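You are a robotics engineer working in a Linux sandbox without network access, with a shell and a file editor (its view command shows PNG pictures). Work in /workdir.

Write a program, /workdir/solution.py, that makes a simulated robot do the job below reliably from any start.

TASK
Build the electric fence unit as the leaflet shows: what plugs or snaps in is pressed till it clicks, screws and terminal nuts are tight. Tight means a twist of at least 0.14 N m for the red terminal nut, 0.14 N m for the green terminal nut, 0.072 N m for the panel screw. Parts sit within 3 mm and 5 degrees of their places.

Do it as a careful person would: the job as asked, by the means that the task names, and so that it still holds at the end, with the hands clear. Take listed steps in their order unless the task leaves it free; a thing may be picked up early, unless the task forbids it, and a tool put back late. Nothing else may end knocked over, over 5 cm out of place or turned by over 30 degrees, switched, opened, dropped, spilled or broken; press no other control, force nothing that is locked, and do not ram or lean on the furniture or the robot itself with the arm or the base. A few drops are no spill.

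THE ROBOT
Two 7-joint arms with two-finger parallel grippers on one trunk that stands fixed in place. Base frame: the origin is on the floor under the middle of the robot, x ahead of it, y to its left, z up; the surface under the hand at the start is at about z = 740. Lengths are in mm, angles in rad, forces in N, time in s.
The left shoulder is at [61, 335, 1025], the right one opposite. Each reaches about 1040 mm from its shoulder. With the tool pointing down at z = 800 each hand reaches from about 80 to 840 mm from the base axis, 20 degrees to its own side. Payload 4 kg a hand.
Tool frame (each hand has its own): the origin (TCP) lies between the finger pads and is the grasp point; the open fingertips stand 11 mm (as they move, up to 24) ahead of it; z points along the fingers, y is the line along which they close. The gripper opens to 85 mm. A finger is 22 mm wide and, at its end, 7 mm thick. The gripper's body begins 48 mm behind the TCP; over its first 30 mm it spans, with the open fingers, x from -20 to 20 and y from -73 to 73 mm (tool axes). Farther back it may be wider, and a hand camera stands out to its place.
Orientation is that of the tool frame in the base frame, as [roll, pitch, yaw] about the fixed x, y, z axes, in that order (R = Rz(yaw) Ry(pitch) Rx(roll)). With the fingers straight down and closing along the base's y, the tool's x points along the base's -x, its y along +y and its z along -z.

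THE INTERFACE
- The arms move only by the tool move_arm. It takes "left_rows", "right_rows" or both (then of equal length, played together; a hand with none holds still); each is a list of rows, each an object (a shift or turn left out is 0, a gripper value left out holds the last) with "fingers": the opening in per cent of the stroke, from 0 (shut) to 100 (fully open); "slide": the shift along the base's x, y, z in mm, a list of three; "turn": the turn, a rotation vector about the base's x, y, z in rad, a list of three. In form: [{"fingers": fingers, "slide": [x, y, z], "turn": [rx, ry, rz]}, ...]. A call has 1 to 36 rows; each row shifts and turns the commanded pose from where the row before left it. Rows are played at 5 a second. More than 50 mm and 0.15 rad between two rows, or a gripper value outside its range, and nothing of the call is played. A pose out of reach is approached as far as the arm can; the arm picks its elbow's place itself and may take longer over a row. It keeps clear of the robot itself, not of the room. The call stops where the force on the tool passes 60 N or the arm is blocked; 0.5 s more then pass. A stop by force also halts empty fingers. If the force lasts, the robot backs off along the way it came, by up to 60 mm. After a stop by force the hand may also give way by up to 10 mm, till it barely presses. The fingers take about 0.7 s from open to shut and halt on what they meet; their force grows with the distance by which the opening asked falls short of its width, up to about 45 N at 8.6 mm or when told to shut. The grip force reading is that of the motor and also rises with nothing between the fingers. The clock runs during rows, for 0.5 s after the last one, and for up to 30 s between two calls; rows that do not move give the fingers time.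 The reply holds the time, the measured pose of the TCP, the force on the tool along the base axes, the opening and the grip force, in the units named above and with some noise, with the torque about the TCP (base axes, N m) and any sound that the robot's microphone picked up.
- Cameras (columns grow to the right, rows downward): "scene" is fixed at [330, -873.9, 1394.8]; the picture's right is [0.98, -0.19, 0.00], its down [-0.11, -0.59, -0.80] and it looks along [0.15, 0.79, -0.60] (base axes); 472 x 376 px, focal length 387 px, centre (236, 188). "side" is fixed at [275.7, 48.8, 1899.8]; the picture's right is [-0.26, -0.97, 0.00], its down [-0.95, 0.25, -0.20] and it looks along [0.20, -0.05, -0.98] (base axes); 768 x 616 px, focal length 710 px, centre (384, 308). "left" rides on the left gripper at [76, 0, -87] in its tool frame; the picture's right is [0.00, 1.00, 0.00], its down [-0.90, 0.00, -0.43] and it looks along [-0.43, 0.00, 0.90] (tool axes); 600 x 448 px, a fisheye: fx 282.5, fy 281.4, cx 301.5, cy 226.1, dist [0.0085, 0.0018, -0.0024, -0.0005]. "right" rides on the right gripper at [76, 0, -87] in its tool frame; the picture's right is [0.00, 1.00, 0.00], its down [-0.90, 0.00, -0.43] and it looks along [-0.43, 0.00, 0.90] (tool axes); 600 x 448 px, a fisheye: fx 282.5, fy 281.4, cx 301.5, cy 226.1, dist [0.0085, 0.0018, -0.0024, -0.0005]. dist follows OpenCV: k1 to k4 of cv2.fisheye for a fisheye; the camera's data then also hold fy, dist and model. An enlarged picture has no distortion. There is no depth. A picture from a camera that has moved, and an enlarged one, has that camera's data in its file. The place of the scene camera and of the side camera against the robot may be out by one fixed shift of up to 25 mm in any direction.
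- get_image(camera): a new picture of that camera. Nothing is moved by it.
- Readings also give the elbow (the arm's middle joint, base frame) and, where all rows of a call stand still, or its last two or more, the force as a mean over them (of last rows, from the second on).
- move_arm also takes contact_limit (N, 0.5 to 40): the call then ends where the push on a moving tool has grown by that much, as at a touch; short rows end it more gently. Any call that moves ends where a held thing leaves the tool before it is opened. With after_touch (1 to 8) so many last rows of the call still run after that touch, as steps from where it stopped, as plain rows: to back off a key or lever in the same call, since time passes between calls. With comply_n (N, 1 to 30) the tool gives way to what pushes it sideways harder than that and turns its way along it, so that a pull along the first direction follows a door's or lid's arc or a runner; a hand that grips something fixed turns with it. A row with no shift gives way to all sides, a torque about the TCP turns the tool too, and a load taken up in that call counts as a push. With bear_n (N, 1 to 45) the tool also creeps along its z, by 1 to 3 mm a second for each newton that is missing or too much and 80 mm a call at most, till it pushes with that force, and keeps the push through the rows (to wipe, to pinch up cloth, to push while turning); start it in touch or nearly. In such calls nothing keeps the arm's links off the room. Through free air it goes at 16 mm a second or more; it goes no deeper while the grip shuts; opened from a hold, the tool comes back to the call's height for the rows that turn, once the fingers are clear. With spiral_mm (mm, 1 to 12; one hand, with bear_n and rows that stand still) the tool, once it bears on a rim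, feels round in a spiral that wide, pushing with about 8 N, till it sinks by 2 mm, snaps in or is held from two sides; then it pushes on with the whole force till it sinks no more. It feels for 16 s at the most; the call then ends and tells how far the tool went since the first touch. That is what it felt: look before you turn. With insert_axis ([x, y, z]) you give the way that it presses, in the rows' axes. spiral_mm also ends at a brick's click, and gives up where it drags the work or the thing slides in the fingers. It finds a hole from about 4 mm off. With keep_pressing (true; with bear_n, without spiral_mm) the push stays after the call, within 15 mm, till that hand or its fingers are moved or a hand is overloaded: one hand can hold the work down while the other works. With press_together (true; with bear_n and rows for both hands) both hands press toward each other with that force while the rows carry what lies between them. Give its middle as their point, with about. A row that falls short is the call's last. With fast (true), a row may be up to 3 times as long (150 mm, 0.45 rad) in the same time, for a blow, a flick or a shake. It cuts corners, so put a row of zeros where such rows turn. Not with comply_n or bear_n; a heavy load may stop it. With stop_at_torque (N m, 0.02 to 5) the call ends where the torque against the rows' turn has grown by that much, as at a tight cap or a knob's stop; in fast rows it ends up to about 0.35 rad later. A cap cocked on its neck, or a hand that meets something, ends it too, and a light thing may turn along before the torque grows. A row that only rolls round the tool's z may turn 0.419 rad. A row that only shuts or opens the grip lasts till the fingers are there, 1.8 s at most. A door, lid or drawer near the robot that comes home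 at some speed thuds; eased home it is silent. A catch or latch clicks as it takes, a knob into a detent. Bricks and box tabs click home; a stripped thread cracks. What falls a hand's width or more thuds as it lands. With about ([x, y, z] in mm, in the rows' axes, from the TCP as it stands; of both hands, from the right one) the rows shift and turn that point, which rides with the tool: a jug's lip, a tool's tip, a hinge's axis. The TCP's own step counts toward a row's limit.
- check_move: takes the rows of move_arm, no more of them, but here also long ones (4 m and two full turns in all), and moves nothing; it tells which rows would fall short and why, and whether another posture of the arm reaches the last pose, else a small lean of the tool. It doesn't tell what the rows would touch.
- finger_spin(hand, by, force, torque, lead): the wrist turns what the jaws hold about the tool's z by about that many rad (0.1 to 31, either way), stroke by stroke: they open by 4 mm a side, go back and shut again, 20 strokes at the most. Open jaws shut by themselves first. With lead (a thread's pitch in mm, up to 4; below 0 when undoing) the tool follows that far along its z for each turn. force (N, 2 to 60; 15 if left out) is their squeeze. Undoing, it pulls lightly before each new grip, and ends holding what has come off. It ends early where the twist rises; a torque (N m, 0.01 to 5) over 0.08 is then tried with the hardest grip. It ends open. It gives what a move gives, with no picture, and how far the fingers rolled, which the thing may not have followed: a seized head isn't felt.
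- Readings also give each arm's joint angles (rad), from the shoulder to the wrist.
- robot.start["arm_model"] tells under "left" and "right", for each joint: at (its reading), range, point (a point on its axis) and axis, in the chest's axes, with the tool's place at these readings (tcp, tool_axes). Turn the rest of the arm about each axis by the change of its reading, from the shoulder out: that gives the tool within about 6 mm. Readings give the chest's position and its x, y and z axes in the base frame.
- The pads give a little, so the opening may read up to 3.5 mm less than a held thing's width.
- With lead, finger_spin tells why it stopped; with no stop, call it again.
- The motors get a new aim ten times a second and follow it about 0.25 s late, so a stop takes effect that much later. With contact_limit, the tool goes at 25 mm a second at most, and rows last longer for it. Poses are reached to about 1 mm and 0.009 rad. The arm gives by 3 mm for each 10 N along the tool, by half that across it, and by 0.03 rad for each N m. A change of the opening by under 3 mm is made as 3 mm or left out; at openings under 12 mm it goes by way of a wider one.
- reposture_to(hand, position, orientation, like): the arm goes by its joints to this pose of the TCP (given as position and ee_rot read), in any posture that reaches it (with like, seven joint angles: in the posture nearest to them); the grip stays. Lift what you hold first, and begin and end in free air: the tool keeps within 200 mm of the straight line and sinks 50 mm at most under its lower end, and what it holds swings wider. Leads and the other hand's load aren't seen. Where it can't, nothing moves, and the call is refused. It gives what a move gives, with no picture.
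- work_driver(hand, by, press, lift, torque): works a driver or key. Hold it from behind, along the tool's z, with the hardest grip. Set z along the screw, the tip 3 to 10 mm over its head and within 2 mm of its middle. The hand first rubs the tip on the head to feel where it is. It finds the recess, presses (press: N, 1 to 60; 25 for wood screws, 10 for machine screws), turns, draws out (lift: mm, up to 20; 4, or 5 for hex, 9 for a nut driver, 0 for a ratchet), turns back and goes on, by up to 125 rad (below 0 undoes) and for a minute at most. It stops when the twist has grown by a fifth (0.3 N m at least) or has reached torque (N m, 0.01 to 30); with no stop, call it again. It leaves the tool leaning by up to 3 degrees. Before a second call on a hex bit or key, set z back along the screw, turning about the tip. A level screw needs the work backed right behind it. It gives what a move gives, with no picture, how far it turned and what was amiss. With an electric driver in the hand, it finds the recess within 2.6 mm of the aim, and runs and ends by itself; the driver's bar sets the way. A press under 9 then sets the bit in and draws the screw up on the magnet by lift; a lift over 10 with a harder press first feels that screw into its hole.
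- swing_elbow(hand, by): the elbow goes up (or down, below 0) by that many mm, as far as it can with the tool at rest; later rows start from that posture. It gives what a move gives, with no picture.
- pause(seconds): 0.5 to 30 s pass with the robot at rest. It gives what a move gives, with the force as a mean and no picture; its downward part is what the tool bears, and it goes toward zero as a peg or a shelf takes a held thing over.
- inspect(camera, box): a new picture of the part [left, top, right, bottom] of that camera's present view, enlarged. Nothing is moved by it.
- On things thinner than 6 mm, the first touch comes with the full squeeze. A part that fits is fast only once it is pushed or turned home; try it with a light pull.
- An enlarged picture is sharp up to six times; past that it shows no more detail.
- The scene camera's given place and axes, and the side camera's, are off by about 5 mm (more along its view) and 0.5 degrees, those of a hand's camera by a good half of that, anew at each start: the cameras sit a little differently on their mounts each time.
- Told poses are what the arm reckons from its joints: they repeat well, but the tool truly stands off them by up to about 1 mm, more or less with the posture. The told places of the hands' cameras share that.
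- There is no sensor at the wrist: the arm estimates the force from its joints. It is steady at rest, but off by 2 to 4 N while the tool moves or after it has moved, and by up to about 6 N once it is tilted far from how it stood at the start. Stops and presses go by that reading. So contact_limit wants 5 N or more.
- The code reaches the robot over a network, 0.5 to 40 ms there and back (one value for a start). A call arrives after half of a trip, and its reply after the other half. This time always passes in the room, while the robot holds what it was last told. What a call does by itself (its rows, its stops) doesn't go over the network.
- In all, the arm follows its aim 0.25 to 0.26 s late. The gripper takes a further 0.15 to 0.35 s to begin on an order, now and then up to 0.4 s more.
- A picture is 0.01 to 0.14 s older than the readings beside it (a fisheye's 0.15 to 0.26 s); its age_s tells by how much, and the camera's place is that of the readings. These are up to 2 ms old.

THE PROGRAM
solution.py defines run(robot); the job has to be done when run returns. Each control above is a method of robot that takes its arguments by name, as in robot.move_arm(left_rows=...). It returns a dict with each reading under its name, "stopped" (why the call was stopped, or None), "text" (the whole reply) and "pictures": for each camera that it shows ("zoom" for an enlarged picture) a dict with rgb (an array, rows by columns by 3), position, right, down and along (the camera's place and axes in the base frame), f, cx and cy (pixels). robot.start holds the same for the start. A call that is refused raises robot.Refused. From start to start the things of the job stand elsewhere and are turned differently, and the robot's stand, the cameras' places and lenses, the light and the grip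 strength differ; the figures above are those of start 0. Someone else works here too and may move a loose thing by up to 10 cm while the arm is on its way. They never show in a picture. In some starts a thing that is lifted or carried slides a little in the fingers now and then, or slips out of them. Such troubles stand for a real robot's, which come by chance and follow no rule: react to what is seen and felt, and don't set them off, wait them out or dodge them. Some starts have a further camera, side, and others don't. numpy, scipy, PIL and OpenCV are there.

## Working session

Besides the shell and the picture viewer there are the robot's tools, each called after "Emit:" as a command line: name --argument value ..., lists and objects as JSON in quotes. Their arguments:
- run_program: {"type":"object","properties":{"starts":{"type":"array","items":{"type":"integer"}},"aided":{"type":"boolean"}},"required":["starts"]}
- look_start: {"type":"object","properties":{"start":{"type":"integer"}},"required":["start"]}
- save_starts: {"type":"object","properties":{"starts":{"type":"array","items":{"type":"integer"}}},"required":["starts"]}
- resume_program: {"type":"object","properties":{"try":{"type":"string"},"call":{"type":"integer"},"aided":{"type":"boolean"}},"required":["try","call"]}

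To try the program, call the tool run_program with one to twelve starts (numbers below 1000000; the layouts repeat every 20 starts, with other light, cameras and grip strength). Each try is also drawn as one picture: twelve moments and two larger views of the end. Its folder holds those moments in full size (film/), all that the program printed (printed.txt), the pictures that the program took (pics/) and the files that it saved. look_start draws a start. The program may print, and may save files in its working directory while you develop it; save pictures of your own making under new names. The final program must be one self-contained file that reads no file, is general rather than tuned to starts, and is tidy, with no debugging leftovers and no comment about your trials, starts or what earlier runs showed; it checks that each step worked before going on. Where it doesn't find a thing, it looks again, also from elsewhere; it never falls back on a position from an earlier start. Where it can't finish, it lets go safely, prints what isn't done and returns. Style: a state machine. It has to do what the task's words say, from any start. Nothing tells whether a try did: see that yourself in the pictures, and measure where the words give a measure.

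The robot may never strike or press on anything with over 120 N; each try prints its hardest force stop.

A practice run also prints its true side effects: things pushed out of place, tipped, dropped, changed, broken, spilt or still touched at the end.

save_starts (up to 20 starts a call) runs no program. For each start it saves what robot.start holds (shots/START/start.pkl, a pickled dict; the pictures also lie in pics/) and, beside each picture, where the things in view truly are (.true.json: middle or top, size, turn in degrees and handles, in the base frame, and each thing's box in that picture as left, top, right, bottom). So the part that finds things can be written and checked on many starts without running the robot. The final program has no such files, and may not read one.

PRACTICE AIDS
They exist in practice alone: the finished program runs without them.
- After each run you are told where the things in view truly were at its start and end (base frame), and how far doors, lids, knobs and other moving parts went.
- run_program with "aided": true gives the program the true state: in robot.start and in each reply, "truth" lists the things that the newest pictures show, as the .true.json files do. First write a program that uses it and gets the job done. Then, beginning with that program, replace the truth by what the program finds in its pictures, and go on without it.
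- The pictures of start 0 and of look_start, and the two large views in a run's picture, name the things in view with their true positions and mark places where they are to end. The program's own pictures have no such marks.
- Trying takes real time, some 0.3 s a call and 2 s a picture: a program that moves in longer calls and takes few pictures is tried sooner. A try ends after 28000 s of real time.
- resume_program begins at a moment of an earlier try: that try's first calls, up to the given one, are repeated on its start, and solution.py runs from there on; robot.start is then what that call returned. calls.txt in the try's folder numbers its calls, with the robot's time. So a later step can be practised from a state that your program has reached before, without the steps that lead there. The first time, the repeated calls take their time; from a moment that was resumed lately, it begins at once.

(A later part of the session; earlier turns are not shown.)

Emit:
run_program --starts '[180,181,182,183,184,185,186,187,188,189]'

```text
start 180: the program ran to its end; ended at 2020 s after 816 calls; force stops 0; side effects: none; picture: runs/039_start180/film.png
truly, at the start (base frame, mm): battery pack middle [439.0, 191.0, 767.0], turned 95.0 degrees; pulse capacitor middle [723.0, 9.0, 764.0], turned 47.0 degrees; pulse transformer middle [665.0, -491.0, 766.0], turned -16.0 degrees; round siren middle [413.0, -490.0, 758.0], turned -80.0 degrees; control board middle [418.0, 337.0, 756.0], turned 69.0 degrees; fence unit panel middle [648.0, 346.0, 766.0], turned -47.0 degrees; plug-in relay middle [474.0, -225.0, 754.0], turned -34.0 degrees; red fuse middle [415.0, -275.0, 759.0], turned -90.0 degrees; yellow fuse middle [415.0, -315.0, 759.0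], turned -90.0 degrees; panel screw middle [594.0, -470.0, 748.0], turned -163.0 degrees; panel screw middle [513.0, -205.0, 748.0], turned 155.0 degrees; rocker switch middle [619.0, -423.0, 752.0], turned 12.0 degrees; rocker switch middle [606.0, -368.0, 752.0], turned -163.0 degrees; rocker switch middle [462.0, -178.0, 752.0], turned -90.0 degrees; rocker switch middle [463.0, -418.0, 752.0], turned 128.0 degrees; voltage display middle [365.0, -282.0, 750.0], turned 102.0 degrees
truly, at the end (base frame, mm): battery pack middle [631.0, 19.0, 777.0], turned 90.0 degrees; pulse capacitor middle [631.0, -54.0, 774.0], turned 90.0 degrees; pulse transformer middle [631.0, -121.0, 776.0], turned -90.0 degrees; round siren middle [551.0, -117.0, 768.0], turned -37.0 degrees; control board middle [550.0, -15.0, 784.0], turned -90.0 degrees; fence unit panel middle [590.0, -49.0, 834.0], turned -90.0 degrees; plug-in relay middle [550.0, 19.0, 786.0], turned 90.0 degrees; red fuse middle [551.0, -37.0, 782.0], turned -90.0 degrees; yellow fuse middle [551.0, -58.0, 782.0], turned -90.0 degrees; panel screw middle [590.0, -157.0, 823.0], turned -159.0 degrees; panel screw middle [590.0, 59.0, 823.0], turned 69.0 degrees; rocker switch middle [538.0, 43.0, 826.0], turned 90.0 degrees; rocker switch middle [538.0, -17.0, 826.0], turned -90.0 degrees; rocker switch middle [538.0, 13.0, 826.0], turned 89.0 degrees; rocker switch middle [538.0, -47.0, 826.0], turned 90.0 degrees; voltage display middle [642.0, 13.0, 826.0], turned 90.0 degrees
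The fence unit is built.

start 181: the program ran to its end; ended at 2065 s after 840 calls; force stops 0; side effects: none; picture: runs/039_start181/film.png
truly, at the start (base frame, mm): battery pack middle [499.0, 264.0, 767.0], turned -82.0 degrees; pulse capacitor middle [833.0, -180.0, 764.0], turned 172.0 degrees; pulse transformer middle [460.0, -341.0, 766.0], turned -73.0 degrees; round siren middle [740.0, -75.0, 758.0], turned 100.0 degrees; control board middle [506.0, 381.0, 756.0], turned 42.0 degrees; fence unit panel middle [726.0, 414.0, 766.0], turned 1.0 degrees; plug-in relay middle [656.0, -257.0, 754.0], turned 134.0 degrees; red fuse middle [465.0, -125.0, 759.0], turned -90.0 degrees; yellow fuse middle [465.0, -165.0, 759.0], turned -90.0 degrees; panel screw middle [504.0, -27.0, 748.0], turned 10.0 degrees; panel screw middle [544.0, -72.0, 748.0], turned -37.0 degrees; rocker switch middle [524.0, -154.0, 752.0], turned 140.0 degrees; rocker switch middle [428.0, 38.0, 752.0], turned -4.0 degrees; rocker switch middle [722.0, -168.0, 752.0], turned -62.0 degrees; rocker switch middle [612.0, -112.0, 752.0], turned 41.0 degrees; voltage display middle [727.0, -266.0, 750.0], turned -126.0 degrees
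truly, at the end (base frame, mm): battery pack middle [681.0, 168.0, 777.0], turned -90.0 degrees; pulse capacitor middle [680.0, 96.0, 774.0], turned -90.0 degrees; pulse transformer middle [680.0, 29.0, 776.0], turned -90.0 degrees; round siren middle [601.0, 33.0, 768.0], turned 38.0 degrees; control board middle [601.0, 135.0, 784.0], turned -90.0 degrees; fence unit panel middle [640.0, 100.0, 834.0], turned -90.0 degrees; plug-in relay middle [601.0, 169.0, 786.0], turned -91.0 degrees; red fuse middle [601.0, 113.0, 782.0], turned -90.0 degrees; yellow fuse middle [601.0, 92.0, 782.0], turned -90.0 degrees; panel screw middle [640.0, -8.0, 823.0], turned -65.0 degrees; rocker switch middle [588.0, 192.0, 826.0], turned 90.0 degrees; rocker switch middle [588.0, 162.0, 826.0], turned -90.0 degrees; rocker switch middle [588.0, 102.0, 826.0], turned 90.0 degrees; rocker switch middle [588.0, 132.0, 826.0], turned 90.0 degrees; voltage display middle [692.0, 162.0, 826.0], turned 90.0 degrees; pulse lamp middle [588.0, 6.0, 829.0], turned -166.0 degrees
take: the fingers shut to 0.0 mm on the board
The fence unit is built.

start 182: the program ran to its end; ended at 1962 s after 849 calls; force stops 0; side effects: none; picture: runs/039_start182/film.png
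truly, at the start (base frame, mm): battery pack middle [499.0, 293.0, 767.0], turned -150.0 degrees; pulse capacitor middle [665.0, -239.0, 764.0], turned 100.0 degrees; pulse transformer middle [814.0, -214.0, 766.0], turned 129.0 degrees; round siren middle [831.0, -420.0, 758.0], turned -8.0 degrees; control board middle [476.0, 464.0, 756.0], turned -13.0 degrees; fence unit panel middle [655.0, 333.0, 766.0], turned -89.0 degrees; plug-in relay middle [823.0, -120.0, 754.0], turned -84.0 degrees; red fuse middle [465.0, -175.0, 759.0], turned -90.0 degrees; yellow fuse middle [465.0, -215.0, 759.0], turned -90.0 degrees; panel screw middle [530.0, 134.0, 748.0], turned -140.0 degrees; panel screw middle [424.0, -48.0, 748.0], turned -15.0 degrees; rocker switch middle [472.0, -352.0, 752.0], turned -117.0 degrees; rocker switch middle [527.0, -194.0, 752.0], turned 76.0 degrees; rocker switch middle [562.0, -153.0, 752.0], turned 121.0 degrees; rocker switch middle [602.0, -233.0, 752.0], turned -10.0 degrees; voltage display middle [617.0, -372.0, 750.0], turned 73.0 degrees
truly, at the end (base frame, mm): battery pack middle [680.0, 117.0, 777.0], turned 90.0 degrees; pulse capacitor middle [680.0, 45.0, 774.0], turned -90.0 degrees; pulse transformer middle [680.0, -22.0, 776.0], turned 90.0 degrees; round siren middle [600.0, -18.0, 768.0], turned -25.0 degrees; control board middle [600.0, 85.0, 784.0], turned -90.0 degrees; fence unit panel middle [639.0, 50.0, 834.0], turned -90.0 degrees; plug-in relay middle [600.0, 119.0, 786.0], turned -91.0 degrees; red fuse middle [600.0, 63.0, 782.0], turned -91.0 degrees; yellow fuse middle [600.0, 42.0, 782.0], turned -91.0 degrees; panel screw middle [640.0, -58.0, 823.0], turned -21.0 degrees; rocker switch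 middle [588.0, 142.0, 826.0], turned -90.0 degrees; rocker switch middle [588.0, 82.0, 826.0], turned 90.0 degrees; rocker switch middle [588.0, 112.0, 826.0], turned -90.0 degrees; rocker switch middle [587.0, 52.0, 826.0], turned 90.0 degrees; voltage display middle [692.0, 112.0, 826.0], turned -90.0 degrees; pulse lamp middle [587.0, -44.0, 829.0], turned 156.0 degrees
approach: the black rocker is no longer where it was
The fence unit is built.

start 183: the program ran to its end; ended at 2096 s after 806 calls; force stops 0; side effects: none; picture: runs/039_start183/film.png
truly, at the start (base frame, mm): battery pack middle [501.0, 139.0, 767.0], turned -17.0 degrees; pulse capacitor middle [674.0, 20.0, 764.0], turned -65.0 degrees; pulse transformer middle [607.0, -469.0, 766.0], turned -161.0 degrees; round siren middle [507.0, -450.0, 758.0], turned 102.0 degrees; control board middle [409.0, 237.0, 756.0], turned -91.0 degrees; fence unit panel middle [606.0, 317.0, 766.0], turned 16.0 degrees; plug-in relay middle [422.0, -286.0, 754.0], turned 10.0 degrees; red fuse middle [365.0, -275.0, 759.0], turned -90.0 degrees; yellow fuse middle [365.0, -315.0, 759.0], turned -90.0 degrees; panel screw middle [484.0, -394.0, 748.0], turned 28.0 degrees; panel screw middle [302.0, -217.0, 748.0], turned -46.0 degrees; rocker switch middle [706.0, -76.0, 752.0], turned -4.0 degrees; rocker switch middle [457.0, -508.0, 752.0], turned -46.0 degrees; rocker switch middle [325.0, -80.0, 752.0], turned 171.0 degrees; rocker switch middle [504.0, -358.0, 752.0], turned -10.0 degrees; voltage display middle [548.0, -291.0, 750.0], turned 60.0 degrees
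truly, at the end (base frame, mm): battery pack middle [580.0, 18.0, 777.0], turned -90.0 degrees; pulse capacitor middle [580.0, -56.0, 774.0], turned -90.0 degrees; pulse transformer middle [580.0, -122.0, 776.0], turned -90.0 degrees; round siren middle [500.0, -118.0, 768.0], turned 164.0 degrees; control board middle [500.0, -16.0, 784.0], turned -90.0 degrees; fence unit panel middle [539.0, -51.0, 834.0], turned -90.0 degrees; plug-in relay middle [500.0, 18.0, 786.0], turned 90.0 degrees; red fuse middle [500.0, -38.0, 782.0], turned -90.0 degrees; yellow fuse middle [500.0, -59.0, 782.0], turned -90.0 degrees; panel screw middle [539.0, -158.0, 823.0], turned -15.0 degrees; panel screw middle [540.0, 58.0, 823.0], turned -55.0 degrees; rocker switch middle [487.0, 41.0, 826.0], turned -90.0 degrees; rocker switch middle [487.0, -49.0, 826.0], turned 90.0 degrees; rocker switch middle [487.0, 11.0, 826.0], turned -90.0 degrees; rocker switch middle [487.0, -19.0, 826.0], turned 90.0 degrees; voltage display middle [591.0, 11.0, 826.0], turned 90.0 degrees
The fence unit is built.

start 184: the program ran to its end; ended at 1956 s after 827 calls; force stops 0; side effects: none; picture: runs/039_start184/film.png
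truly, at the start (base frame, mm): battery pack middle [416.0, 386.0, 767.0], turned 109.0 degrees; pulse capacitor middle [601.0, -104.0, 764.0], turned 30.0 degrees; pulse transformer middle [701.0, -170.0, 766.0], turned 10.0 degrees; round siren middle [807.0, -125.0, 758.0], turned 50.0 degrees; control board middle [392.0, 544.0, 756.0], turned -78.0 degrees; fence unit panel middle [642.0, 387.0, 766.0], turned -90.0 degrees; plug-in relay middle [382.0, -349.0, 754.0], turned 66.0 degrees; red fuse middle [415.0, -125.0, 759.0], turned -90.0 degrees; yellow fuse middle [415.0, -165.0, 759.0], turned -90.0 degrees; panel screw middle [532.0, -93.0, 748.0], turned 128.0 degrees; panel screw middle [600.0, -376.0, 748.0], turned 20.0 degrees; rocker switch middle [573.0, -299.0, 752.0], turned -50.0 degrees; rocker switch middle [482.0, -107.0, 752.0], turned -133.0 degrees; rocker switch middle [624.0, -290.0, 752.0], turned 2.0 degrees; rocker switch middle [516.0, -314.0, 752.0], turned 97.0 degrees; voltage display middle [522.0, -191.0, 750.0], turned -90.0 degrees
truly, at the end (base frame, mm): battery pack middle [631.0, 169.0, 777.0], turned 90.0 degrees; pulse capacitor middle [631.0, 95.0, 774.0], turned -90.0 degrees; pulse transformer middle [630.0, 29.0, 776.0], turned 90.0 degrees; round siren middle [550.0, 32.0, 768.0], turned 21.0 degrees; control board middle [551.0, 135.0, 784.0], turned -90.0 degrees; fence unit panel middle [590.0, 100.0, 834.0], turned -90.0 degrees; red fuse middle [551.0, 113.0, 782.0], turned -90.0 degrees; yellow fuse middle [551.0, 92.0, 782.0], turned -90.0 degrees; panel screw middle [590.0, -8.0, 823.0], turned -123.0 degrees; rocker switch middle [538.0, 192.0, 826.0], turned 90.0 degrees; rocker switch middle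 [538.0, 162.0, 826.0], turned -90.0 degrees; rocker switch middle [538.0, 132.0, 826.0], turned 90.0 degrees; rocker switch middle [538.0, 102.0, 826.0], turned -89.0 degrees; voltage display middle [642.0, 162.0, 826.0], turned -90.0 degrees; pulse lamp middle [538.0, 6.0, 829.0], turned -9.0 degrees; rate knob middle [538.0, 54.0, 837.0], turned -3.0 degrees
carry: the left hand was stopped: stopped in row 11 (left hand): the held thing left the tool; the commanded pose is now the measured one
take: the fingers shut to 0.0 mm on the knob
The fence unit is built.

start 185: the program ran to its end; ended at 1821 s after 761 calls; force stops 0; side effects: none; picture: runs/039_start185/film.png
truly, at the start (base frame, mm): battery pack middle [536.0, 185.0, 767.0], turned 167.0 degrees; pulse capacitor middle [719.0, -308.0, 764.0], turned -179.0 degrees; pulse transformer middle [418.0, -452.0, 766.0], turned 45.0 degrees; round siren middle [544.0, -234.0, 758.0], turned -17.0 degrees; control board middle [373.0, 294.0, 756.0], turned -163.0 degrees; fence unit panel middle [599.0, 377.0, 766.0], turned 155.0 degrees; plug-in relay middle [615.0, -172.0, 754.0], turned 67.0 degrees; red fuse middle [365.0, -225.0, 759.0], turned -90.0 degrees; yellow fuse middle [365.0, -265.0, 759.0], turned -90.0 degrees; panel screw middle [566.0, -171.0, 748.0], turned -28.0 degrees; panel screw middle [351.0, -468.0, 748.0], turned 14.0 degrees; rocker switch middle [609.0, -285.0, 752.0], turned 176.0 degrees; rocker switch middle [373.0, -114.0, 752.0], turned -35.0 degrees; rocker switch middle [417.0, -93.0, 752.0], turned -151.0 degrees; rocker switch middle [674.0, -401.0, 752.0], turned 129.0 degrees; voltage display middle [506.0, -383.0, 750.0], turned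 58.0 degrees
truly, at the end (base frame, mm): pulse capacitor middle [580.0, -6.0, 774.0], turned -90.0 degrees; pulse transformer middle [580.0, -72.0, 776.0], turned 90.0 degrees; round siren middle [500.0, -68.0, 768.0], turned -14.0 degrees; control board middle [501.0, 34.0, 784.0], turned -90.0 degrees; fence unit panel middle [540.0, -1.0, 834.0], turned -90.0 degrees; plug-in relay middle [501.0, 68.0, 786.0], turned 90.0 degrees; red fuse middle [501.0, 12.0, 782.0], turned -90.0 degrees; yellow fuse middle [501.0, -9.0, 782.0], turned -90.0 degrees; panel screw middle [540.0, 108.0, 823.0], turned -65.0 degrees; panel screw middle [540.0, -108.0, 823.0], turned 53.0 degrees; rocker switch middle [488.0, 91.0, 826.0], turned -90.0 degrees; rocker switch middle [488.0, 31.0, 826.0], turned 90.0 degrees; rocker switch middle [488.0, 61.0, 826.0], turned -90.0 degrees; rocker switch middle [488.0, 1.0, 826.0], turned -90.0 degrees; voltage display middle [592.0, 61.0, 826.0], turned 90.0 degrees; pulse lamp middle [488.0, -95.0, 829.0], turned -168.0 degrees
The fence unit is built.

start 186: the program ran to its end; ended at 2291 s after 920 calls; force stops 0; side effects: none; picture: runs/039_start186/film.png
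truly, at the start (base frame, mm): battery pack middle [521.0, 240.0, 767.0], turned 165.0 degrees; pulse capacitor middle [803.0, -305.0, 764.0], turned -141.0 degrees; pulse transformer middle [617.0, -272.0, 766.0], turned -90.0 degrees; round siren middle [574.0, -428.0, 758.0], turned -51.0 degrees; control board middle [551.0, 363.0, 756.0], turned -72.0 degrees; fence unit panel middle [725.0, 337.0, 766.0], turned -88.0 degrees; plug-in relay middle [730.0, -303.0, 754.0], turned -178.0 degrees; red fuse middle [515.0, -175.0, 759.0], turned -90.0 degrees; yellow fuse middle [515.0, -215.0, 759.0], turned -90.0 degrees; panel screw middle [818.0, -372.0, 748.0], turned -32.0 degrees; rocker switch middle [643.0, -122.0, 752.0], turned 26.0 degrees; rocker switch middle [860.0, -3.0, 752.0], turned 92.0 degrees; rocker switch middle [745.0, -399.0, 752.0], turned -175.0 degrees; rocker switch middle [828.0, -104.0, 752.0], turned -46.0 degrees; voltage display middle [548.0, -349.0, 750.0], turned 0.0 degrees; pulse lamp middle [673.0, -186.0, 752.0], turned 9.0 degrees
truly, at the end (base frame, mm): battery pack middle [731.0, 119.0, 777.0], turned 90.0 degrees; pulse capacitor middle [731.0, 45.0, 774.0], turned -90.0 degrees; pulse transformer middle [731.0, -21.0, 776.0], turned -90.0 degrees; round siren middle [651.0, -18.0, 768.0], turned 1.0 degrees; control board middle [650.0, 85.0, 784.0], turned -90.0 degrees; fence unit panel middle [690.0, 51.0, 834.0], turned -90.0 degrees; plug-in relay middle [650.0, 120.0, 786.0], turned -90.0 degrees; panel screw middle [690.0, -57.0, 823.0], turned -28.0 degrees; rocker switch middle [638.0, 143.0, 826.0], turned 90.0 degrees; rocker switch middle [638.0, 113.0, 826.0], turned 90.0 degrees; rocker switch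 middle [638.0, 53.0, 826.0], turned 90.0 degrees; rocker switch middle [638.0, 83.0, 826.0], turned -90.0 degrees; voltage display middle [742.0, 113.0, 826.0], turned 90.0 degrees; pulse lamp middle [638.0, -43.0, 829.0], turned 23.0 degrees; rate knob middle [638.0, 5.0, 837.0], turned 97.0 degrees; red terminal nut middle [740.0, 21.0, 842.0], turned -165.0 degrees
carry: the right hand was stopped: stopped in row 6 (right hand): the held thing left the tool; the commanded pose is now the measured one
prepare: no hand can take the black rocker to its seat
The fence unit is built.

start 187: the program ran to its end; ended at 2045 s after 816 calls; force stops 0; side effects: none; picture: runs/039_start187/film.png
truly, at the start (base frame, mm): battery pack middle [387.0, 349.0, 767.0], turned -128.0 degrees; pulse capacitor middle [649.0, -36.0, 764.0], turned -11.0 degrees; pulse transformer middle [587.0, -285.0, 766.0], turned -124.0 degrees; round siren middle [688.0, -312.0, 758.0], turned 51.0 degrees; control board middle [450.0, 488.0, 756.0], turned 80.0 degrees; fence unit panel middle [606.0, 436.0, 766.0], turned 89.0 degrees; plug-in relay middle [313.0, 100.0, 754.0], turned -94.0 degrees; red fuse middle [365.0, -75.0, 759.0], turned -90.0 degrees; yellow fuse middle [365.0, -115.0, 759.0], turned -90.0 degrees; panel screw middle [490.0, -267.0, 748.0], turned 149.0 degrees; rocker switch middle [670.0, 105.0, 752.0], turned -115.0 degrees; rocker switch middle [331.0, -341.0, 752.0], turned 102.0 degrees; rocker switch middle [789.0, -201.0, 752.0], turned -108.0 degrees; rocker switch middle [496.0, -214.0, 752.0], turned -47.0 degrees; voltage display middle [527.0, -105.0, 750.0], turned -5.0 degrees; pulse lamp middle [328.0, -18.0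, 752.0], turned -127.0 degrees
truly, at the end (base frame, mm): battery pack middle [580.0, 218.0, 777.0], turned 90.0 degrees; pulse capacitor middle [580.0, 145.0, 774.0], turned -90.0 degrees; pulse transformer middle [580.0, 78.0, 776.0], turned -90.0 degrees; round siren middle [500.0, 82.0, 768.0], turned 23.0 degrees; control board middle [501.0, 184.0, 784.0], turned -90.0 degrees; fence unit panel middle [540.0, 149.0, 834.0], turned -91.0 degrees; plug-in relay middle [501.0, 218.0, 786.0], turned -90.0 degrees; red fuse middle [501.0, 162.0, 782.0], turned -90.0 degrees; yellow fuse middle [501.0, 141.0, 782.0], turned -90.0 degrees; panel screw middle [540.0, 42.0, 823.0], turned 157.0 degrees; rocker switch middle [489.0, 242.0, 826.0], turned -90.0 degrees; rocker switch middle [488.0, 152.0, 826.0], turned -91.0 degrees; rocker switch middle [488.0, 182.0, 826.0], turned -90.0 degrees; rocker switch middle [488.0, 212.0, 826.0], turned 89.0 degrees; voltage display middle [592.0, 211.0, 826.0], turned -91.0 degrees; pulse lamp middle [487.0, 56.0, 829.0], turned -111.0 degrees
The fence unit is built.

start 188: the program ran to its end; ended at 2038 s after 853 calls; force stops 0; side effects: none; picture: runs/039_start188/film.png
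truly, at the start (base frame, mm): battery pack middle [502.0, 320.0, 767.0], turned -7.0 degrees; pulse capacitor middle [546.0, -334.0, 764.0], turned 179.0 degrees; pulse transformer middle [661.0, -205.0, 766.0], turned -150.0 degrees; round siren middle [784.0, -280.0, 758.0], turned 40.0 degrees; control board middle [514.0, 499.0, 756.0], turned -46.0 degrees; fence unit panel middle [701.0, 379.0, 766.0], turned 102.0 degrees; plug-in relay middle [793.0, -135.0, 754.0], turned 137.0 degrees; red fuse middle [515.0, -125.0, 759.0], turned -90.0 degrees; yellow fuse middle [515.0, -165.0, 759.0], turned -90.0 degrees; panel screw middle [630.0, -314.0, 748.0], turned -129.0 degrees; rocker switch middle [886.0, -365.0, 752.0], turned 158.0 degrees; rocker switch middle [593.0, -283.0, 752.0], turned -47.0 degrees; rocker switch middle [643.0, -81.0, 752.0], turned -96.0 degrees; rocker switch middle [683.0, -126.0, 752.0], turned 167.0 degrees; voltage display middle [589.0, -79.0, 750.0], turned -83.0 degrees; pulse lamp middle [651.0, -278.0, 752.0], turned -178.0 degrees
truly, at the end (base frame, mm): battery pack middle [731.0, 167.0, 777.0], turned -90.0 degrees; pulse capacitor middle [731.0, 95.0, 774.0], turned 90.0 degrees; pulse transformer middle [731.0, 28.0, 776.0], turned -90.0 degrees; round siren middle [651.0, 31.0, 768.0], turned 28.0 degrees; control board middle [650.0, 135.0, 784.0], turned -90.0 degrees; fence unit panel middle [690.0, 100.0, 834.0], turned -90.0 degrees; plug-in relay middle [650.0, 169.0, 786.0], turned 90.0 degrees; red fuse middle [650.0, 113.0, 783.0], turned -90.0 degrees; yellow fuse middle [650.0, 92.0, 782.0], turned -90.0 degrees; panel screw middle [691.0, -8.0, 823.0], turned -122.0 degrees; rocker switch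 middle [638.0, 192.0, 826.0], turned 90.0 degrees; rocker switch middle [638.0, 102.0, 826.0], turned 90.0 degrees; rocker switch middle [638.0, 162.0, 826.0], turned -90.0 degrees; rocker switch middle [638.0, 132.0, 826.0], turned 90.0 degrees; voltage display middle [742.0, 162.0, 826.0], turned -90.0 degrees; pulse lamp middle [638.0, 6.0, 829.0], turned -165.0 degrees
The fence unit is built.

start 189: the program ran to its end; ended at 1986 s after 869 calls; force stops 0; side effects: none; picture: runs/039_start189/film.png
truly, at the start (base frame, mm): battery pack middle [501.0, 314.0, 767.0], turned -114.0 degrees; pulse capacitor middle [693.0, -151.0, 764.0], turned 66.0 degrees; pulse transformer middle [745.0, -244.0, 766.0], turned -69.0 degrees; round siren middle [845.0, -341.0, 758.0], turned -67.0 degrees; control board middle [490.0, 470.0, 756.0], turned -165.0 degrees; fence unit panel middle [679.0, 403.0, 766.0], turned -85.0 degrees; plug-in relay middle [566.0, -305.0, 754.0], turned 105.0 degrees; red fuse middle [465.0, -125.0, 759.0], turned -90.0 degrees; yellow fuse middle [465.0, -165.0, 759.0], turned -90.0 degrees; panel screw middle [413.0, -197.0, 748.0], turned -135.0 degrees; rocker switch middle [571.0, -72.0, 752.0], turned -6.0 degrees; rocker switch middle [517.0, 179.0, 752.0], turned -117.0 degrees; rocker switch middle [509.0, -35.0, 752.0], turned 62.0 degrees; rocker switch middle [617.0, -359.0, 752.0], turned -14.0 degrees; voltage display middle [538.0, -437.0, 750.0], turned -136.0 degrees; pulse lamp middle [868.0, -141.0, 752.0], turned 21.0 degrees
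truly, at the end (base frame, mm): battery pack middle [681.0, 168.0, 777.0], turned 89.0 degrees; pulse capacitor middle [681.0, 96.0, 774.0], turned 90.0 degrees; pulse transformer middle [680.0, 29.0, 776.0], turned -90.0 degrees; round siren middle [600.0, 33.0, 768.0], turned -90.0 degrees; control board middle [601.0, 136.0, 784.0], turned -90.0 degrees; fence unit panel middle [640.0, 101.0, 834.0], turned -90.0 degrees; red fuse middle [601.0, 114.0, 782.0], turned -90.0 degrees; yellow fuse middle [601.0, 93.0, 782.0], turned -91.0 degrees; panel screw middle [640.0, -7.0, 823.0], turned -144.0 degrees; rocker switch middle [589.0, 193.0, 826.0], turned 90.0 degrees; rocker switch middle [588.0, 163.0, 826.0], turned -90.0 degrees; rocker switch middle [588.0, 133.0, 826.0], turned 90.0 degrees; rocker switch middle [588.0, 103.0, 826.0], turned 90.0 degrees; voltage display middle [692.0, 163.0, 826.0], turned 90.0 degrees; pulse lamp middle [588.0, 7.0, 829.0], turned 125.0 degrees; rate knob middle [588.0, 55.0, 837.0], turned 127.0 degrees
approach: the transformer is no longer where it was
The fence unit is built.
```

```bash
cd /workdir; cp -r src old/src_run039; cat dev/odd.py | head -40; for d in runs/039_start*; do echo "== $d"; grep -h "spin\|== gauge" $d/log.txt | grep -v '~' | awk '/spin/{last=$0} /gauge/{print "   ", $4,$5, "|", last}' | cut -c1-170; grep -c "pop" $d/log.txt; done
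```

```text
"""odd.py RUNS: only the unusual lines"""
import sys,re
for run in sys.argv[1:]:
    print('---',run); step=''
    for l in open(f'/workdir/runs/{run}/log.txt'):
        if l.startswith('      ~'):
            m=re.search(r"'stopped': .(.{0,110})",l)
            if m and not re.search('changed by as much|twist at the wrist|it sank|left the tool',l): print('   ',step,l.split()[0],m.group(1))
            elif 'at its end' in l or 'heard' in l and not re.search("snap|click",l): print('   ',step,l.split()[0],l[l.index('{'):].strip()[:130])
            continue
        l=re.sub(r'\s+',' ',l.strip()).replace('[ ','[').replace(' ]',']'); l=re.sub(r'(\.\d\d)\d+',r'\1',l); t,_,r=l.partition(' ')
        w=r.split(); odd=False
        if r.startswith('== choose'): step=re.sub(r' \[real.*','',r[10:])
        elif r.startswith('=='): odd=w[1] in('withdraw','push','put_back','search','survey') and float(t)>90
        elif r.startswith(('SETBACK','SKIP','cannot','pushed','Traceback','made out','beside','DROP','TRUTH','MODE')): odd='do not reach' not in r and not(r.startswith('made out') and 'askew' not in r and float(w[-1])>0.6)
        elif r.startswith('plan'): odd='via' in r or float(r.split('cost ')[1].split()[0])>12
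        elif r.startswith('hidden'): odd=True
        elif r.startswith(('sight ','hover')): odd=float(w[-1])<0.5 or max(abs(float(x)) for x in re.search(r'\[(.*?)\]',r).group(1).split())>3
        elif r.startswith('verify'): odd=float(w[-1])<0.55 or max(abs(float(x)) for x in re.search(r'\[(.*?)\]',r).group(1).split())>1.6
        elif r.startswith('parent'): odd=float(w[-1])<0.5 or max(abs(float(x)) for x in re.search(r'\[(.*?)\]',r).group(1).split())>2
        elif r.startswith('in hand'): odd=max(float(w[-1]),float(w[-2]))<0.55 or max(abs(float(x)) for x in re.search(r'\[(.*?)\]',r).group(1).split())>2
        elif r.startswith('blade'): odd=abs(float(w[-1]))<6
        elif r.startswith('stock'): odd=float(w[-1])<0.55
        if odd: print('   ',step,t,r[:130])
== runs/039_start180
    screw  | 848   spin 0.087 0.035 48.8 over home 2.9 the twist at the wrist rose to the torque asked for
    screw  | 1173   spin 0.105 0.559 42.5 over home 2.3 the twist at the wrist rose to the torque asked for
    red nut | 1763   spin 0.3 0.506 37.5 over home 0.1 the twist at the wrist rose to the torque asked for
    green nut | 2010   spin 0.3 0.035 38.0 over home 0.1 the twist at the wrist rose to the torque asked for
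0
== runs/039_start181
    screw  | 787   spin 0.105 0.035 38.1 over home 2.8 the twist at the wrist rose to the torque asked for
    screw  | 1185   spin 0.086 0.035 51.1 over home 2.9 the twist at the wrist rose to the torque asked for
    red nut | 1776   spin 0.3 0.035 37.4 over home -0.1 the twist at the wrist rose to the torque asked for
    green nut | 2054   spin 0.3 0.017 37.8 over home -0.2 the twist at the wrist rose to the torque asked for
0
== runs/039_start182
    screw  | 772   spin 0.105 0.035 37.4 over home 3.1 the twist at the wrist rose to the torque asked for
    screw  | 1053   spin 0.105 0.035 37.7 over home 1.7 the twist at the wrist rose to the torque asked for
    red nut | 1695   spin 0.3 0.035 37.4 over home 0.6 the twist at the wrist rose to the torque asked for
    green nut | 1952   spin 0.3 0.035 37.9 over home 0.5 the twist at the wrist rose to the torque asked for
1
== runs/039_start183
    screw  | 896   spin 0.09 0.035 48.3 over home 2.8 the twist at the wrist rose to the torque asked for
    screw  | 1317   spin 0.086 0.035 51.0 over home 2.4 the twist at the wrist rose to the torque asked for
    red nut | 1837   spin 0.3 0.035 37.6 over home 0.2 the twist at the wrist rose to the torque asked for
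    green nut | 2086   spin 0.3 0.297 37.9 over home 0.1 the twist at the wrist rose to the torque asked for
0
== runs/039_start184
    screw  | 822   spin 0.105 0.035 38.0 over home 2.6 the twist at the wrist rose to the torque asked for
    screw  | 1100   spin 0.105 0.035 38.1 over home 3.0 the twist at the wrist rose to the torque asked for
    red nut | 1685   spin 0.3 0.035 37.4 over home 0.3 the twist at the wrist rose to the torque asked for
    green nut | 1946   spin 0.3 0.017 37.4 over home -0.1 the twist at the wrist rose to the torque asked for
0
== runs/039_start185
    screw  | 753   spin 0.105 0.733 36.9 over home 1.6 the twist at the wrist rose to the torque asked for
    screw  | 1010   spin 0.105 0.035 38.2 over home 2.3 the twist at the wrist rose to the torque asked for
    red nut | 1561   spin 0.3 0.035 37.8 over home 1.7 the twist at the wrist rose to the torque asked for
    green nut | 1811   spin 0.3 0.017 37.6 over home 0.1 the twist at the wrist rose to the torque asked for
0
== runs/039_start186
    screw  | 892   spin 0.095 0.384 47.5 over home 1.8 the twist at the wrist rose to the torque asked for
    screw  | 1264   spin 0.086 0.384 49.6 over home 2.0 the twist at the wrist rose to the torque asked for
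    red nut | 2018   spin 0.3 0.035 36.9 over home 0.5 the twist at the wrist rose to the torque asked for
    green nut | 2280   spin 0.3 0.035 37.5 over home -0.0 the twist at the wrist rose to the torque asked for
0
== runs/039_start187
    screw  | 887   spin 0.09 0.733 48.8 over home 3.2 the twist at the wrist rose to the torque asked for
    screw  | 1194   spin 0.105 0.035 38.3 over home 3.2 the twist at the wrist rose to the torque asked for
    red nut | 1777   spin 0.3 0.035 37.6 over home 0.1 the twist at the wrist rose to the torque asked for
    green nut | 2035   spin 0.3 0.035 38.0 over home 0.3 the twist at the wrist rose to the torque asked for
0
== runs/039_start188
    screw  | 854   spin 0.105 0.192 38.1 over home 3.3 the twist at the wrist rose to the torque asked for
    screw  | 1167   spin 0.105 0.035 40.8 over home 3.4 the twist at the wrist rose to the torque asked for
    red nut | 1776   spin 0.3 0.017 36.9 over home 0.2 the twist at the wrist rose to the torque asked for
    green nut | 2028   spin 0.3 0.297 37.0 over home -0.4 the twist at the wrist rose to the torque asked for
0
== runs/039_start189
    screw  | 764   spin 0.105 0.035 37.5 over home 2.8 the twist at the wrist rose to the torque asked for
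    screw  | 1030   spin 0.105 0.384 37.8 over home 3.3 the twist at the wrist rose to the torque asked for
    red nut | 1713   spin 0.3 0.035 37.4 over home -0.1 the twist at the wrist rose to the torque asked for
    green nut | 1976   spin 0.3 0.017 37.4 over home 0.4 the twist at the wrist rose to the torque asked for
1
```

View /workdir/runs/039_start186/film.png

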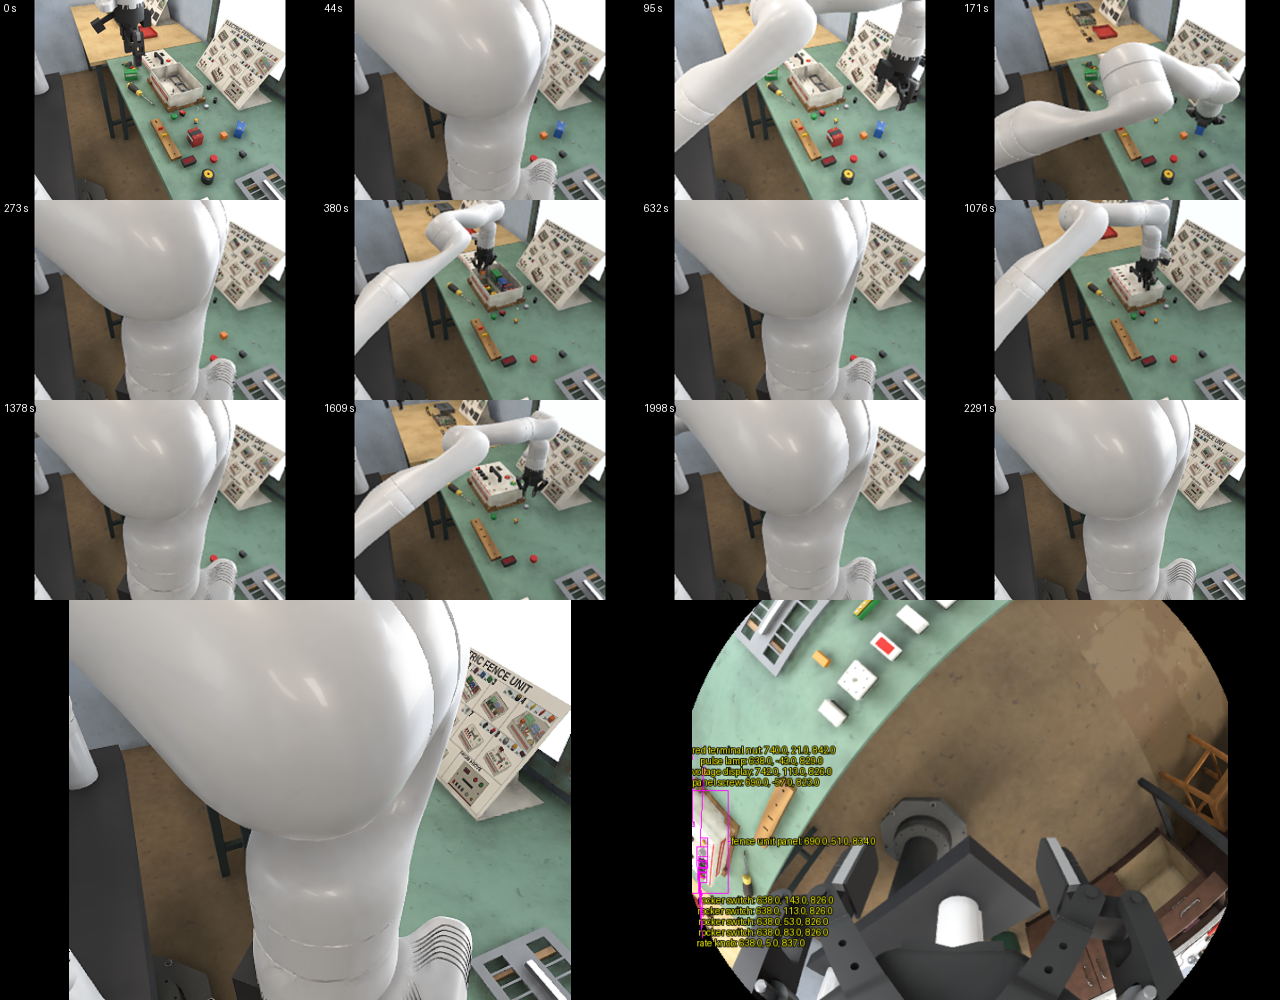

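```bash
cd /workdir; python3 dev/odd.py $(cd runs; ls -d 039_*) | cut -c1-190
```

```text
--- 039_start180
    siren 312 == withdraw siren
    red fuse 374 hidden 0.41
    yellow fuse 412 hidden 0.41
    screw 495 hidden 0.0
    black rocker 1216 plan right via [522. -218.] tilt 0 cost 2.8 grasp 0.5 18 lean [-0.13 -11.94 0.] [8.49 8.49 0.]
    black rocker 1258 sight [1.72 -0.47 -24.22] -3.5 lean 0 0.84
    black rocker 1303 beside [0.2 0.08 2.] 4.2 0.84
    black rocker 1306 == push black rocker
    black rocker 1317 pushed 0.3 True
    lamp 1452 == withdraw lamp
    display 1512 verify display [0.4 -0.85 2.75] [0.02 0.14 -0.07] 1.0
--- 039_start181
    capacitor 195 verify capacitor [-0.1 2.26 2.07] [0.55 -0.56 0.04] 0.8
    board 246 SETBACK the fingers shut to 0.0 mm on the board
    board 250 == search board
    red fuse 426 == withdraw red fuse
    yellow fuse 448 hidden 0.41
    lamp 1401 == withdraw lamp
    display 1426 plan right via [442. 62.] tilt 0 cost 0.8 grasp 0.0 28 lean [-0.07 0.14 0.] [0. 0. 0.]
--- 039_start182
    relay 304 plan right via [482. -58.] tilt 0 cost 4.5 grasp 0.5 22 lean [1.99 -19.92 0.] [14.14 -14.14 0.]
    relay 326 in hand [0.09 -0.48 -2.82] raw -3.1 [0.67 -0.81 -0.46] 1.0 1.0
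    relay 344 sight [0.21 0.14 -32.24] -20.4 lean 0 0.84
    red fuse 426 == withdraw red fuse
    red fuse 457 parent [-0.47 0.32 -2.57] -0.29 0.91
    yellow fuse 464 hidden 0.41
    screw 536 hidden 0.0
    screw 801 == withdraw screw
    screw 812 beside [0.67 -0.14 6.06] 1.1 0.92
    black rocker ~1132.4 {'heard': 'pop'}
    black rocker 1133 beside [0.37 0.82 1.04] 5.2 0.8
    black rocker 1136 == push black rocker
    black rocker 1148 pushed -0.0 True
    black rocker 1192 hover [-0.72 1.43 0.] 1.8 0.0
    black rocker 1192 SETBACK the black rocker is no longer where it was
    black rocker 1195 == search black rocker
    black rocker 1215 sight [0.83 0.99 -23.35] -94.9 lean 0 0.82
    lamp 1321 == withdraw lamp
    display 1349 plan right via [442. -38.] tilt 0 cost 0.4 grasp 0.0 28 lean [-0.04 -0.08 0.] [0. 0. 0.]
--- 039_start183
    siren 310 == withdraw siren
    red fuse 375 hidden 0.41
    yellow fuse 410 hidden 0.41
    yellow fuse 430 == withdraw yellow fuse
    screw 524 == withdraw screw
    screw 534 beside [0.71 0.82 6.03] 1.1 0.88
    red nut 1842 parent [-0.11 -0.25 -2.01] 0.09 0.79
--- 039_start184
    capacitor 174 SETBACK the left hand was stopped: stopped in row 11 (left hand): the held thing left the tool; the commanded pose is now the meas
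    capacitor 178 == search capacitor
    capacitor 184 stock capacitor [610.36 -11.96 818.86] 0 0 0.54
    capacitor 197 made out askew 0.72
    capacitor 197 sight [2.66 -3.73 4.72] 64.0 lean 0 0.72
    capacitor 197 plan left via [501.96 282.07] tilt 0 rough cost 0.6 grasp 0.1 33 lean [0. 0. 0.] [0. 0. 0.]
    capacitor 231 hidden 1.0
    yellow fuse 499 hidden 0.41
    black rocker 1248 beside [0.15 -0.2 1.26] 2.2 0.89
    black rocker 1252 == push black rocker
    black rocker 1263 pushed -0.0 True
    knob 1287 SETBACK the fingers shut to 0.0 mm on the knob
    knob 1291 == search knob
--- 039_start185
    yellow fuse 393 hidden 0.41
    black rocker 1084 beside [-0.05 -0.41 1.43] 1.2 0.84
    black rocker 1088 == push black rocker
    black rocker 1102 pushed -0.1 True
    lamp 1249 == withdraw lamp
--- 039_start186
    capacitor 161 plan right direct cost 12.5 grasp 2.8 30 lean [19.03 -23.2 0.] [30. 0.23 0.]
    capacitor 174 SETBACK the right hand was stopped: stopped in row 6 (right hand): the held thing left the tool; the commanded pose is now the mea
    capacitor 178 == search capacitor
    capacitor 198 sight [-2.4 2.31 -49.64] -2.7 lean 0 0.85
    capacitor 198 plan right direct cost 12.3 grasp 2.8 30 lean [17.77 -24.12 0.] [30. 0.23 0.]
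    capacitor 237 verify capacitor [-0.85 0.58 2.] [0.47 0.35 0.21] 0.9
    red fuse 399 hidden 0.41
    red fuse 422 == withdraw red fuse
    yellow fuse 446 hidden 0.41
    black rocker 1318 sight [3.94 0.13 0.47] -1.0 lean 0 0.84
    black rocker 1318 SETBACK no hand can take the black rocker to its seat
    black rocker 1332 == search black rocker
    black rocker 1349 sight [-1.46 0.36 -24.46] 159.8 lean 0 0.89
    black rocker 1349 plan left via [521.99 221.97] tilt 0 rough cost 14.0 grasp 6.3 23 lean [-7.25 -27.05 0.] [-7.25 -27.05 0.]
    black rocker 1409 sight [-10.65 2.2 -9.51] 0.8 lean 0 0.9
    black rocker 1460 plan right via [482. -58.] tilt 0 cost 5.9 grasp 1.7 18 lean [13.84 -14.44 0.] [14.14 -14.14 0.]
    black rocker 1504 sight [0.39 0.22 -23.99] 173.7 lean 0 0.79
    display 1669 plan right via [522. 222.] tilt 0 cost 2.4 grasp 0.5 50 lean [-6. 0.16 0.] [4.24 -4.24 0.]
    display 1757 verify display [0.18 -0.42 2.45] [-0.02 -0.03 -0.07] 1.0
--- 039_start187
    transformer 150 in hand [0.24 -0.15 -2.59] raw -2.7 [-0.08 0.13 0.11] 0.98 0.98
    relay 354 in hand [0.28 0.05 -7.72] raw -8.1 [-0.77 -0.43 -0.53] 0.99 1.0
    red fuse 379 hidden 0.41
    red fuse 405 == withdraw red fuse
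    yellow fuse 426 hidden 0.41
    screw ~808.6 the grip shut on nothing', 'fingers rolled': 0.0, 'strokes': 0}
    screw 924 == withdraw screw
    screw 937 in hand [0.4 0.38 -0.21] raw -0.9 [0.24 -0.32 -0.05] 0.51 0.28
    screw 937 beside [1.4 0.54 5.69] 0.6 0.51
    black rocker 1283 beside [-0.55 -0.04 0.55] 5.5 0.83
    black rocker 1286 == push black rocker
    black rocker 1297 pushed -0.4 True
    red nut 1546 in hand [-0.37 -0.25 3.52] raw 3.4 [-0.08 -0.18 0.05] 0.84 0.83
--- 039_start188
    capacitor 158 plan right via [542. 262.] tilt 0 cost 3.8 grasp 1.2 30 lean [-0.14 -12.13 0.] [8.49 -8.49 0.]
    relay 366 plan right via [522. 282.] tilt 0 cost 4.0 grasp 0.5 22 lean [8.74 -8.38 0.] [8.49 -8.49 0.]
    relay 416 sight [0.49 -0.06 -30.68] 150.6 lean 1 0.88
    red fuse 472 hidden 0.41
    yellow fuse 518 hidden 0.41
    red rocker 1175 plan right via [482. 22.] tilt 0 cost 5.6 grasp 1.2 24 lean [-7.46 -18.59 0.] [-0. -20. 0.]
    red nut 1562 parent [-0.79 -0.33 -2.31] 0.06 0.77
--- 039_start189
    transformer 126 hover [-1.73 2.12 0.01] 5.3 0.0
    transformer 126 SETBACK the transformer is no longer where it was
    transformer 130 == search transformer
    capacitor 223 verify capacitor [0.07 0.61 1.68] [-0.61 -0.32 -0.44] 0.84
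    relay 379 == withdraw relay
    red fuse 401 hidden 0.41
    yellow fuse 437 hidden 0.41
    panel 491 in hand [-0.08 0.33 -3.95] raw -4.0 [0.1 0.38 0.08] 0.92 0.9
    screw 800 == withdraw screw
    screw 811 beside [0.55 0.59 5.82] 0.9 0.6
    black rocker 1080 plan left via [502. 122.] tilt 0 cost 2.6 grasp 1.7 18 lean [-2.73 -5.34 0.] [-4.24 -4.24 0.]
    black rocker 1115 sight [0.74 -1.03 -25.42] 52.1 lean 0 0.89
    black rocker ~1179.9 {'heard': 'pop'}
    black rocker 1181 beside [-0.46 -0.19 0.5] 1.5 0.69
    black rocker 1228 beside [-0.06 0.37 2.05] 1.9 0.92
    black rocker 1231 == push black rocker
    black rocker 1244 pushed 0.6 True
    lamp 1277 plan right via [422. -18.] tilt 0 cost 6.3 grasp 1.2 15 lean [10.02 -17.37 0.] [10. 17.32 0.]
    display 1361 plan right via [442. 2.] tilt 0 cost 2.1 grasp 0.0 28 lean [-8.17 8.75 0.] [0. 12. 0.]
```

```bash
cd /workdir; for s in 182 189; do grep -n -B14 -A22 "pop" runs/039_start$s/log.txt | cut -c1-210 | sed 's/q \[.*\] {/{/; s/q \[.*\]//'; echo; done
```

```text
729-1118 == align black rocker
730-      ~1118.7 r [586.4 111.4 880.9] F [-1.8 -0.3  1.5] w 24.0 tw 0.9  
731-1119   in hand [-0.3  -0.43  0.56] raw 1.5 [ 0.02  0.18 -0.06] 0.91 0.92
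732-1119   parent [1.01 0.21 0.08] -0.23 0.84
733-      ~1120.6 r [587.6 113.  881.1] F [-2.7  0.5  0.2] w 24.0 tw 0.9  
734-      ~1121.9 r [586.9 112.7 880.5] F [-1.2 -0.2  1. ] w 24.0 tw 0.9  
735-      ~1123.2 r [587.1 112.1 880.6] F [-2.   0.   1.1] w 24.0 tw 0.9  
736-1123 == insert black rocker
737-      ~1127.1 r [587.2 112.5 851.1] F [-1.9 -2.4  6.8] w 24.0 tw 0.9  
738-1127   touch 0.6 True
739-      ~1129.0 r [587.7 112.6 850.8] F [-5.6 -5.7 18.2] w 24.0 tw 0.9  
740-1129   pressed 0 0.3 False [0.51 0.03 0.28]
741-      ~1130.7 r [587.7 112.6 850.6] F [-6.7 -7.5 27.2] w 24.0 tw 0.9 {'heard': 'snap'}
742-1131   pressed 28 0.1 True [0.51 0.03 0.08]
743:      ~1132.4 r [587.3 112.6 851.2] F [-0.9 -2.   5.5] w 24.0 tw 0.9 {'heard': 'pop'}
744-1132   eased 0.7 False [0.11 0.03 0.68]
745-      ~1133.1 r [587.3 112.6 851.2] F [-0.9 -2.   5.5] w 24.0 tw 0.9  
746-1133   in hand [0.04 0.6  0.27] raw 1.2 [ 4.68 -0.17  0.08] 0.8 0.71
747-1133   beside [0.37 0.82 1.04] 5.2 0.8
748-1133 == release black rocker
749-      ~1134.6 r [587.1 112.6 850.6] F [ 0.7 -0.9  4.7] w 28.8 tw 0.9  
750-      ~1135.7 r [586.6 111.9 885. ] F [-2.1 -1.5  1.2] w 28.8 tw 0.9  
751-1136 == secure black rocker
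752-1136 == push black rocker
753-      ~1138.1 r [587.2 112.1 886.1] F [-1.7  0.2  1.2] w 0.0 tw -0.0  
754-      ~1139.4 r [587.5 112.1 886. ] F [-1.7 -0.4  0.9] w 0.0 tw 0.0  
755-      ~1143.1 r [587.2 112.1 862.9] F [-2.3 -0.9  7.4] w 0.0 tw 0.0  
756-1143   top felt 1.5
757-      ~1144.8 r [586.9 111.7 861.4] F [-10.2  -8.   32.2] w 0.0 tw 0.0 {'heard': 'snap'}
758-      ~1146.5 r [585.1 110.  861.7] F [-0.6  0.4  4.9] w 0.0 tw -0.0  
759-      ~1147.6 r [584.1 109.6 890.5] F [-1.7 -1.5  1.7] w 0.0 tw -0.0  
760-1148   pushed -0.0 True
761-1148 == verify black rocker
762-      ~1148.7 r [585.3 110.7 915.3] F [-0.5 -1.1  1.2] w 85.2 tw -0.0  
763-1149   parent [-0.02  0.45 -1.39] -0.25 0.91
764-1149   verify black rocker [-0.18  0.03  0.  ] [ 0.34  0.12 -0.02] 0.91
765-1149 == choose black rocker [real 2078 cpu 73 MB 526]

814-      ~1166.2 l [506.6 -40.6 797.3] F [ 0.4  0.6 -2.2] w 24.1 tw -1.4  
815-1166 == carry black rocker
816-      ~1167.8 l [507.1 -40.9 881.2] F [ 0.9 -0.1 -0.5] w 24.1 tw -1.4  
817-      ~1170.1 l [587.9 127.4 880.3] F [0.  0.4 0.5] w 24.1 tw -1.2  
818-1170 == align black rocker
819-      ~1170.8 l [587.9 127.4 880.3] F [0.  0.4 0.4] w 24.1 tw -1.2  
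820-1171   in hand [0.68 0.65 0.5 ] raw 1.1 [-0.13 -0.41 -0.03] 0.93 0.35
821-1171   parent [-0.09  0.29 -0.25] -0.22 0.89
822-      ~1172.9 l [588.  126.8 881.3] F [ 0.9  0.7 -0.2] w 24.1 tw -1.2  
823-1173 == insert black rocker
824-      ~1176.5 l [588.  126.5 851.8] F [-0.5  1.2  1.9] w 24.1 tw -1.2 {'stopped': "stopped in row 16 (left hand): the force on the tool changed by as much as was asked
825-1176   touch 1.7 False
826-      ~1178.2 l [587.9 126.7 850.7] F [-6.   4.3 17.9] w 24.1 tw -1.2 {'heard': 'snap'}
827-1178   pressed 0 0.6 True [-0.06 -0.1   0.62]
828:      ~1179.9 l [587.4 126.9 850.8] F [1.1 1.1 3.5] w 24.1 tw -1.2 {'heard': 'pop'}
829-1180   eased 0.7 False [-0.56  0.1   0.72]
830-      ~1180.6 l [587.4 126.9 850.8] F [1.1 1.1 3.6] w 24.1 tw -1.2  
831-1181   in hand [ 0.01 -0.23  0.14] raw 0.5 [-1.11  0.22  0.12] 0.69 0.67
832-1181   beside [-0.46 -0.19  0.5 ] 1.5 0.69
833-1181 == release black rocker
834-      ~1182.4 l [587.2 126.9 850.5] F [1.1 1.1 2.9] w 28.8 tw -1.2 {'heard': 'snap'}
835-      ~1183.5 l [586.  127.6 884.6] F [ 0.1  0.6 -1.7] w 28.8 tw -1.2  
836-1184 == secure black rocker
837-1184 == verify black rocker
838-      ~1185.1 l [587.8 134.2 916.1] F [ 1.3  0.3 -1.1] w 85.3 tw -1.2  
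839-1185   parent [-0.06 -0.19  0.04] -0.22 0.93
840-1185   verify black rocker [-0.44  0.17  0.  ] [0.25 0.25 0.09] 0.89
841-1185 == choose black rocker [real 2012 cpu 85 MB 513]
842-1185 == sight black rocker
843-      ~1190.2 l [ 330.5  600.4 1040.1] F [ 0.7 -0.2 -0.7] w 85.3 tw 0.0  
844-      ~1192.9 r [ 575.4 -358.   878.6] F [ 0.1  1.3 -0.6] w 85.3 tw 0.0  
845-1193   sight [ 0.63 -0.39  0.16] 0.5 lean 0 0.82
846-1193 == prepare black rocker
847-1193   holds 126 60 22
848-1193   plan right direct  cost 2.5 grasp 0.0 24 lean [-0.09 -0.13  0.  ] [-0.  0.  0.]
849-1193 == approach black rocker
850-      ~1194.0 r [ 574.8 -358.1  895.2] F [-0.7  0.7 -2.4] w 85.3 tw 0.0  
```

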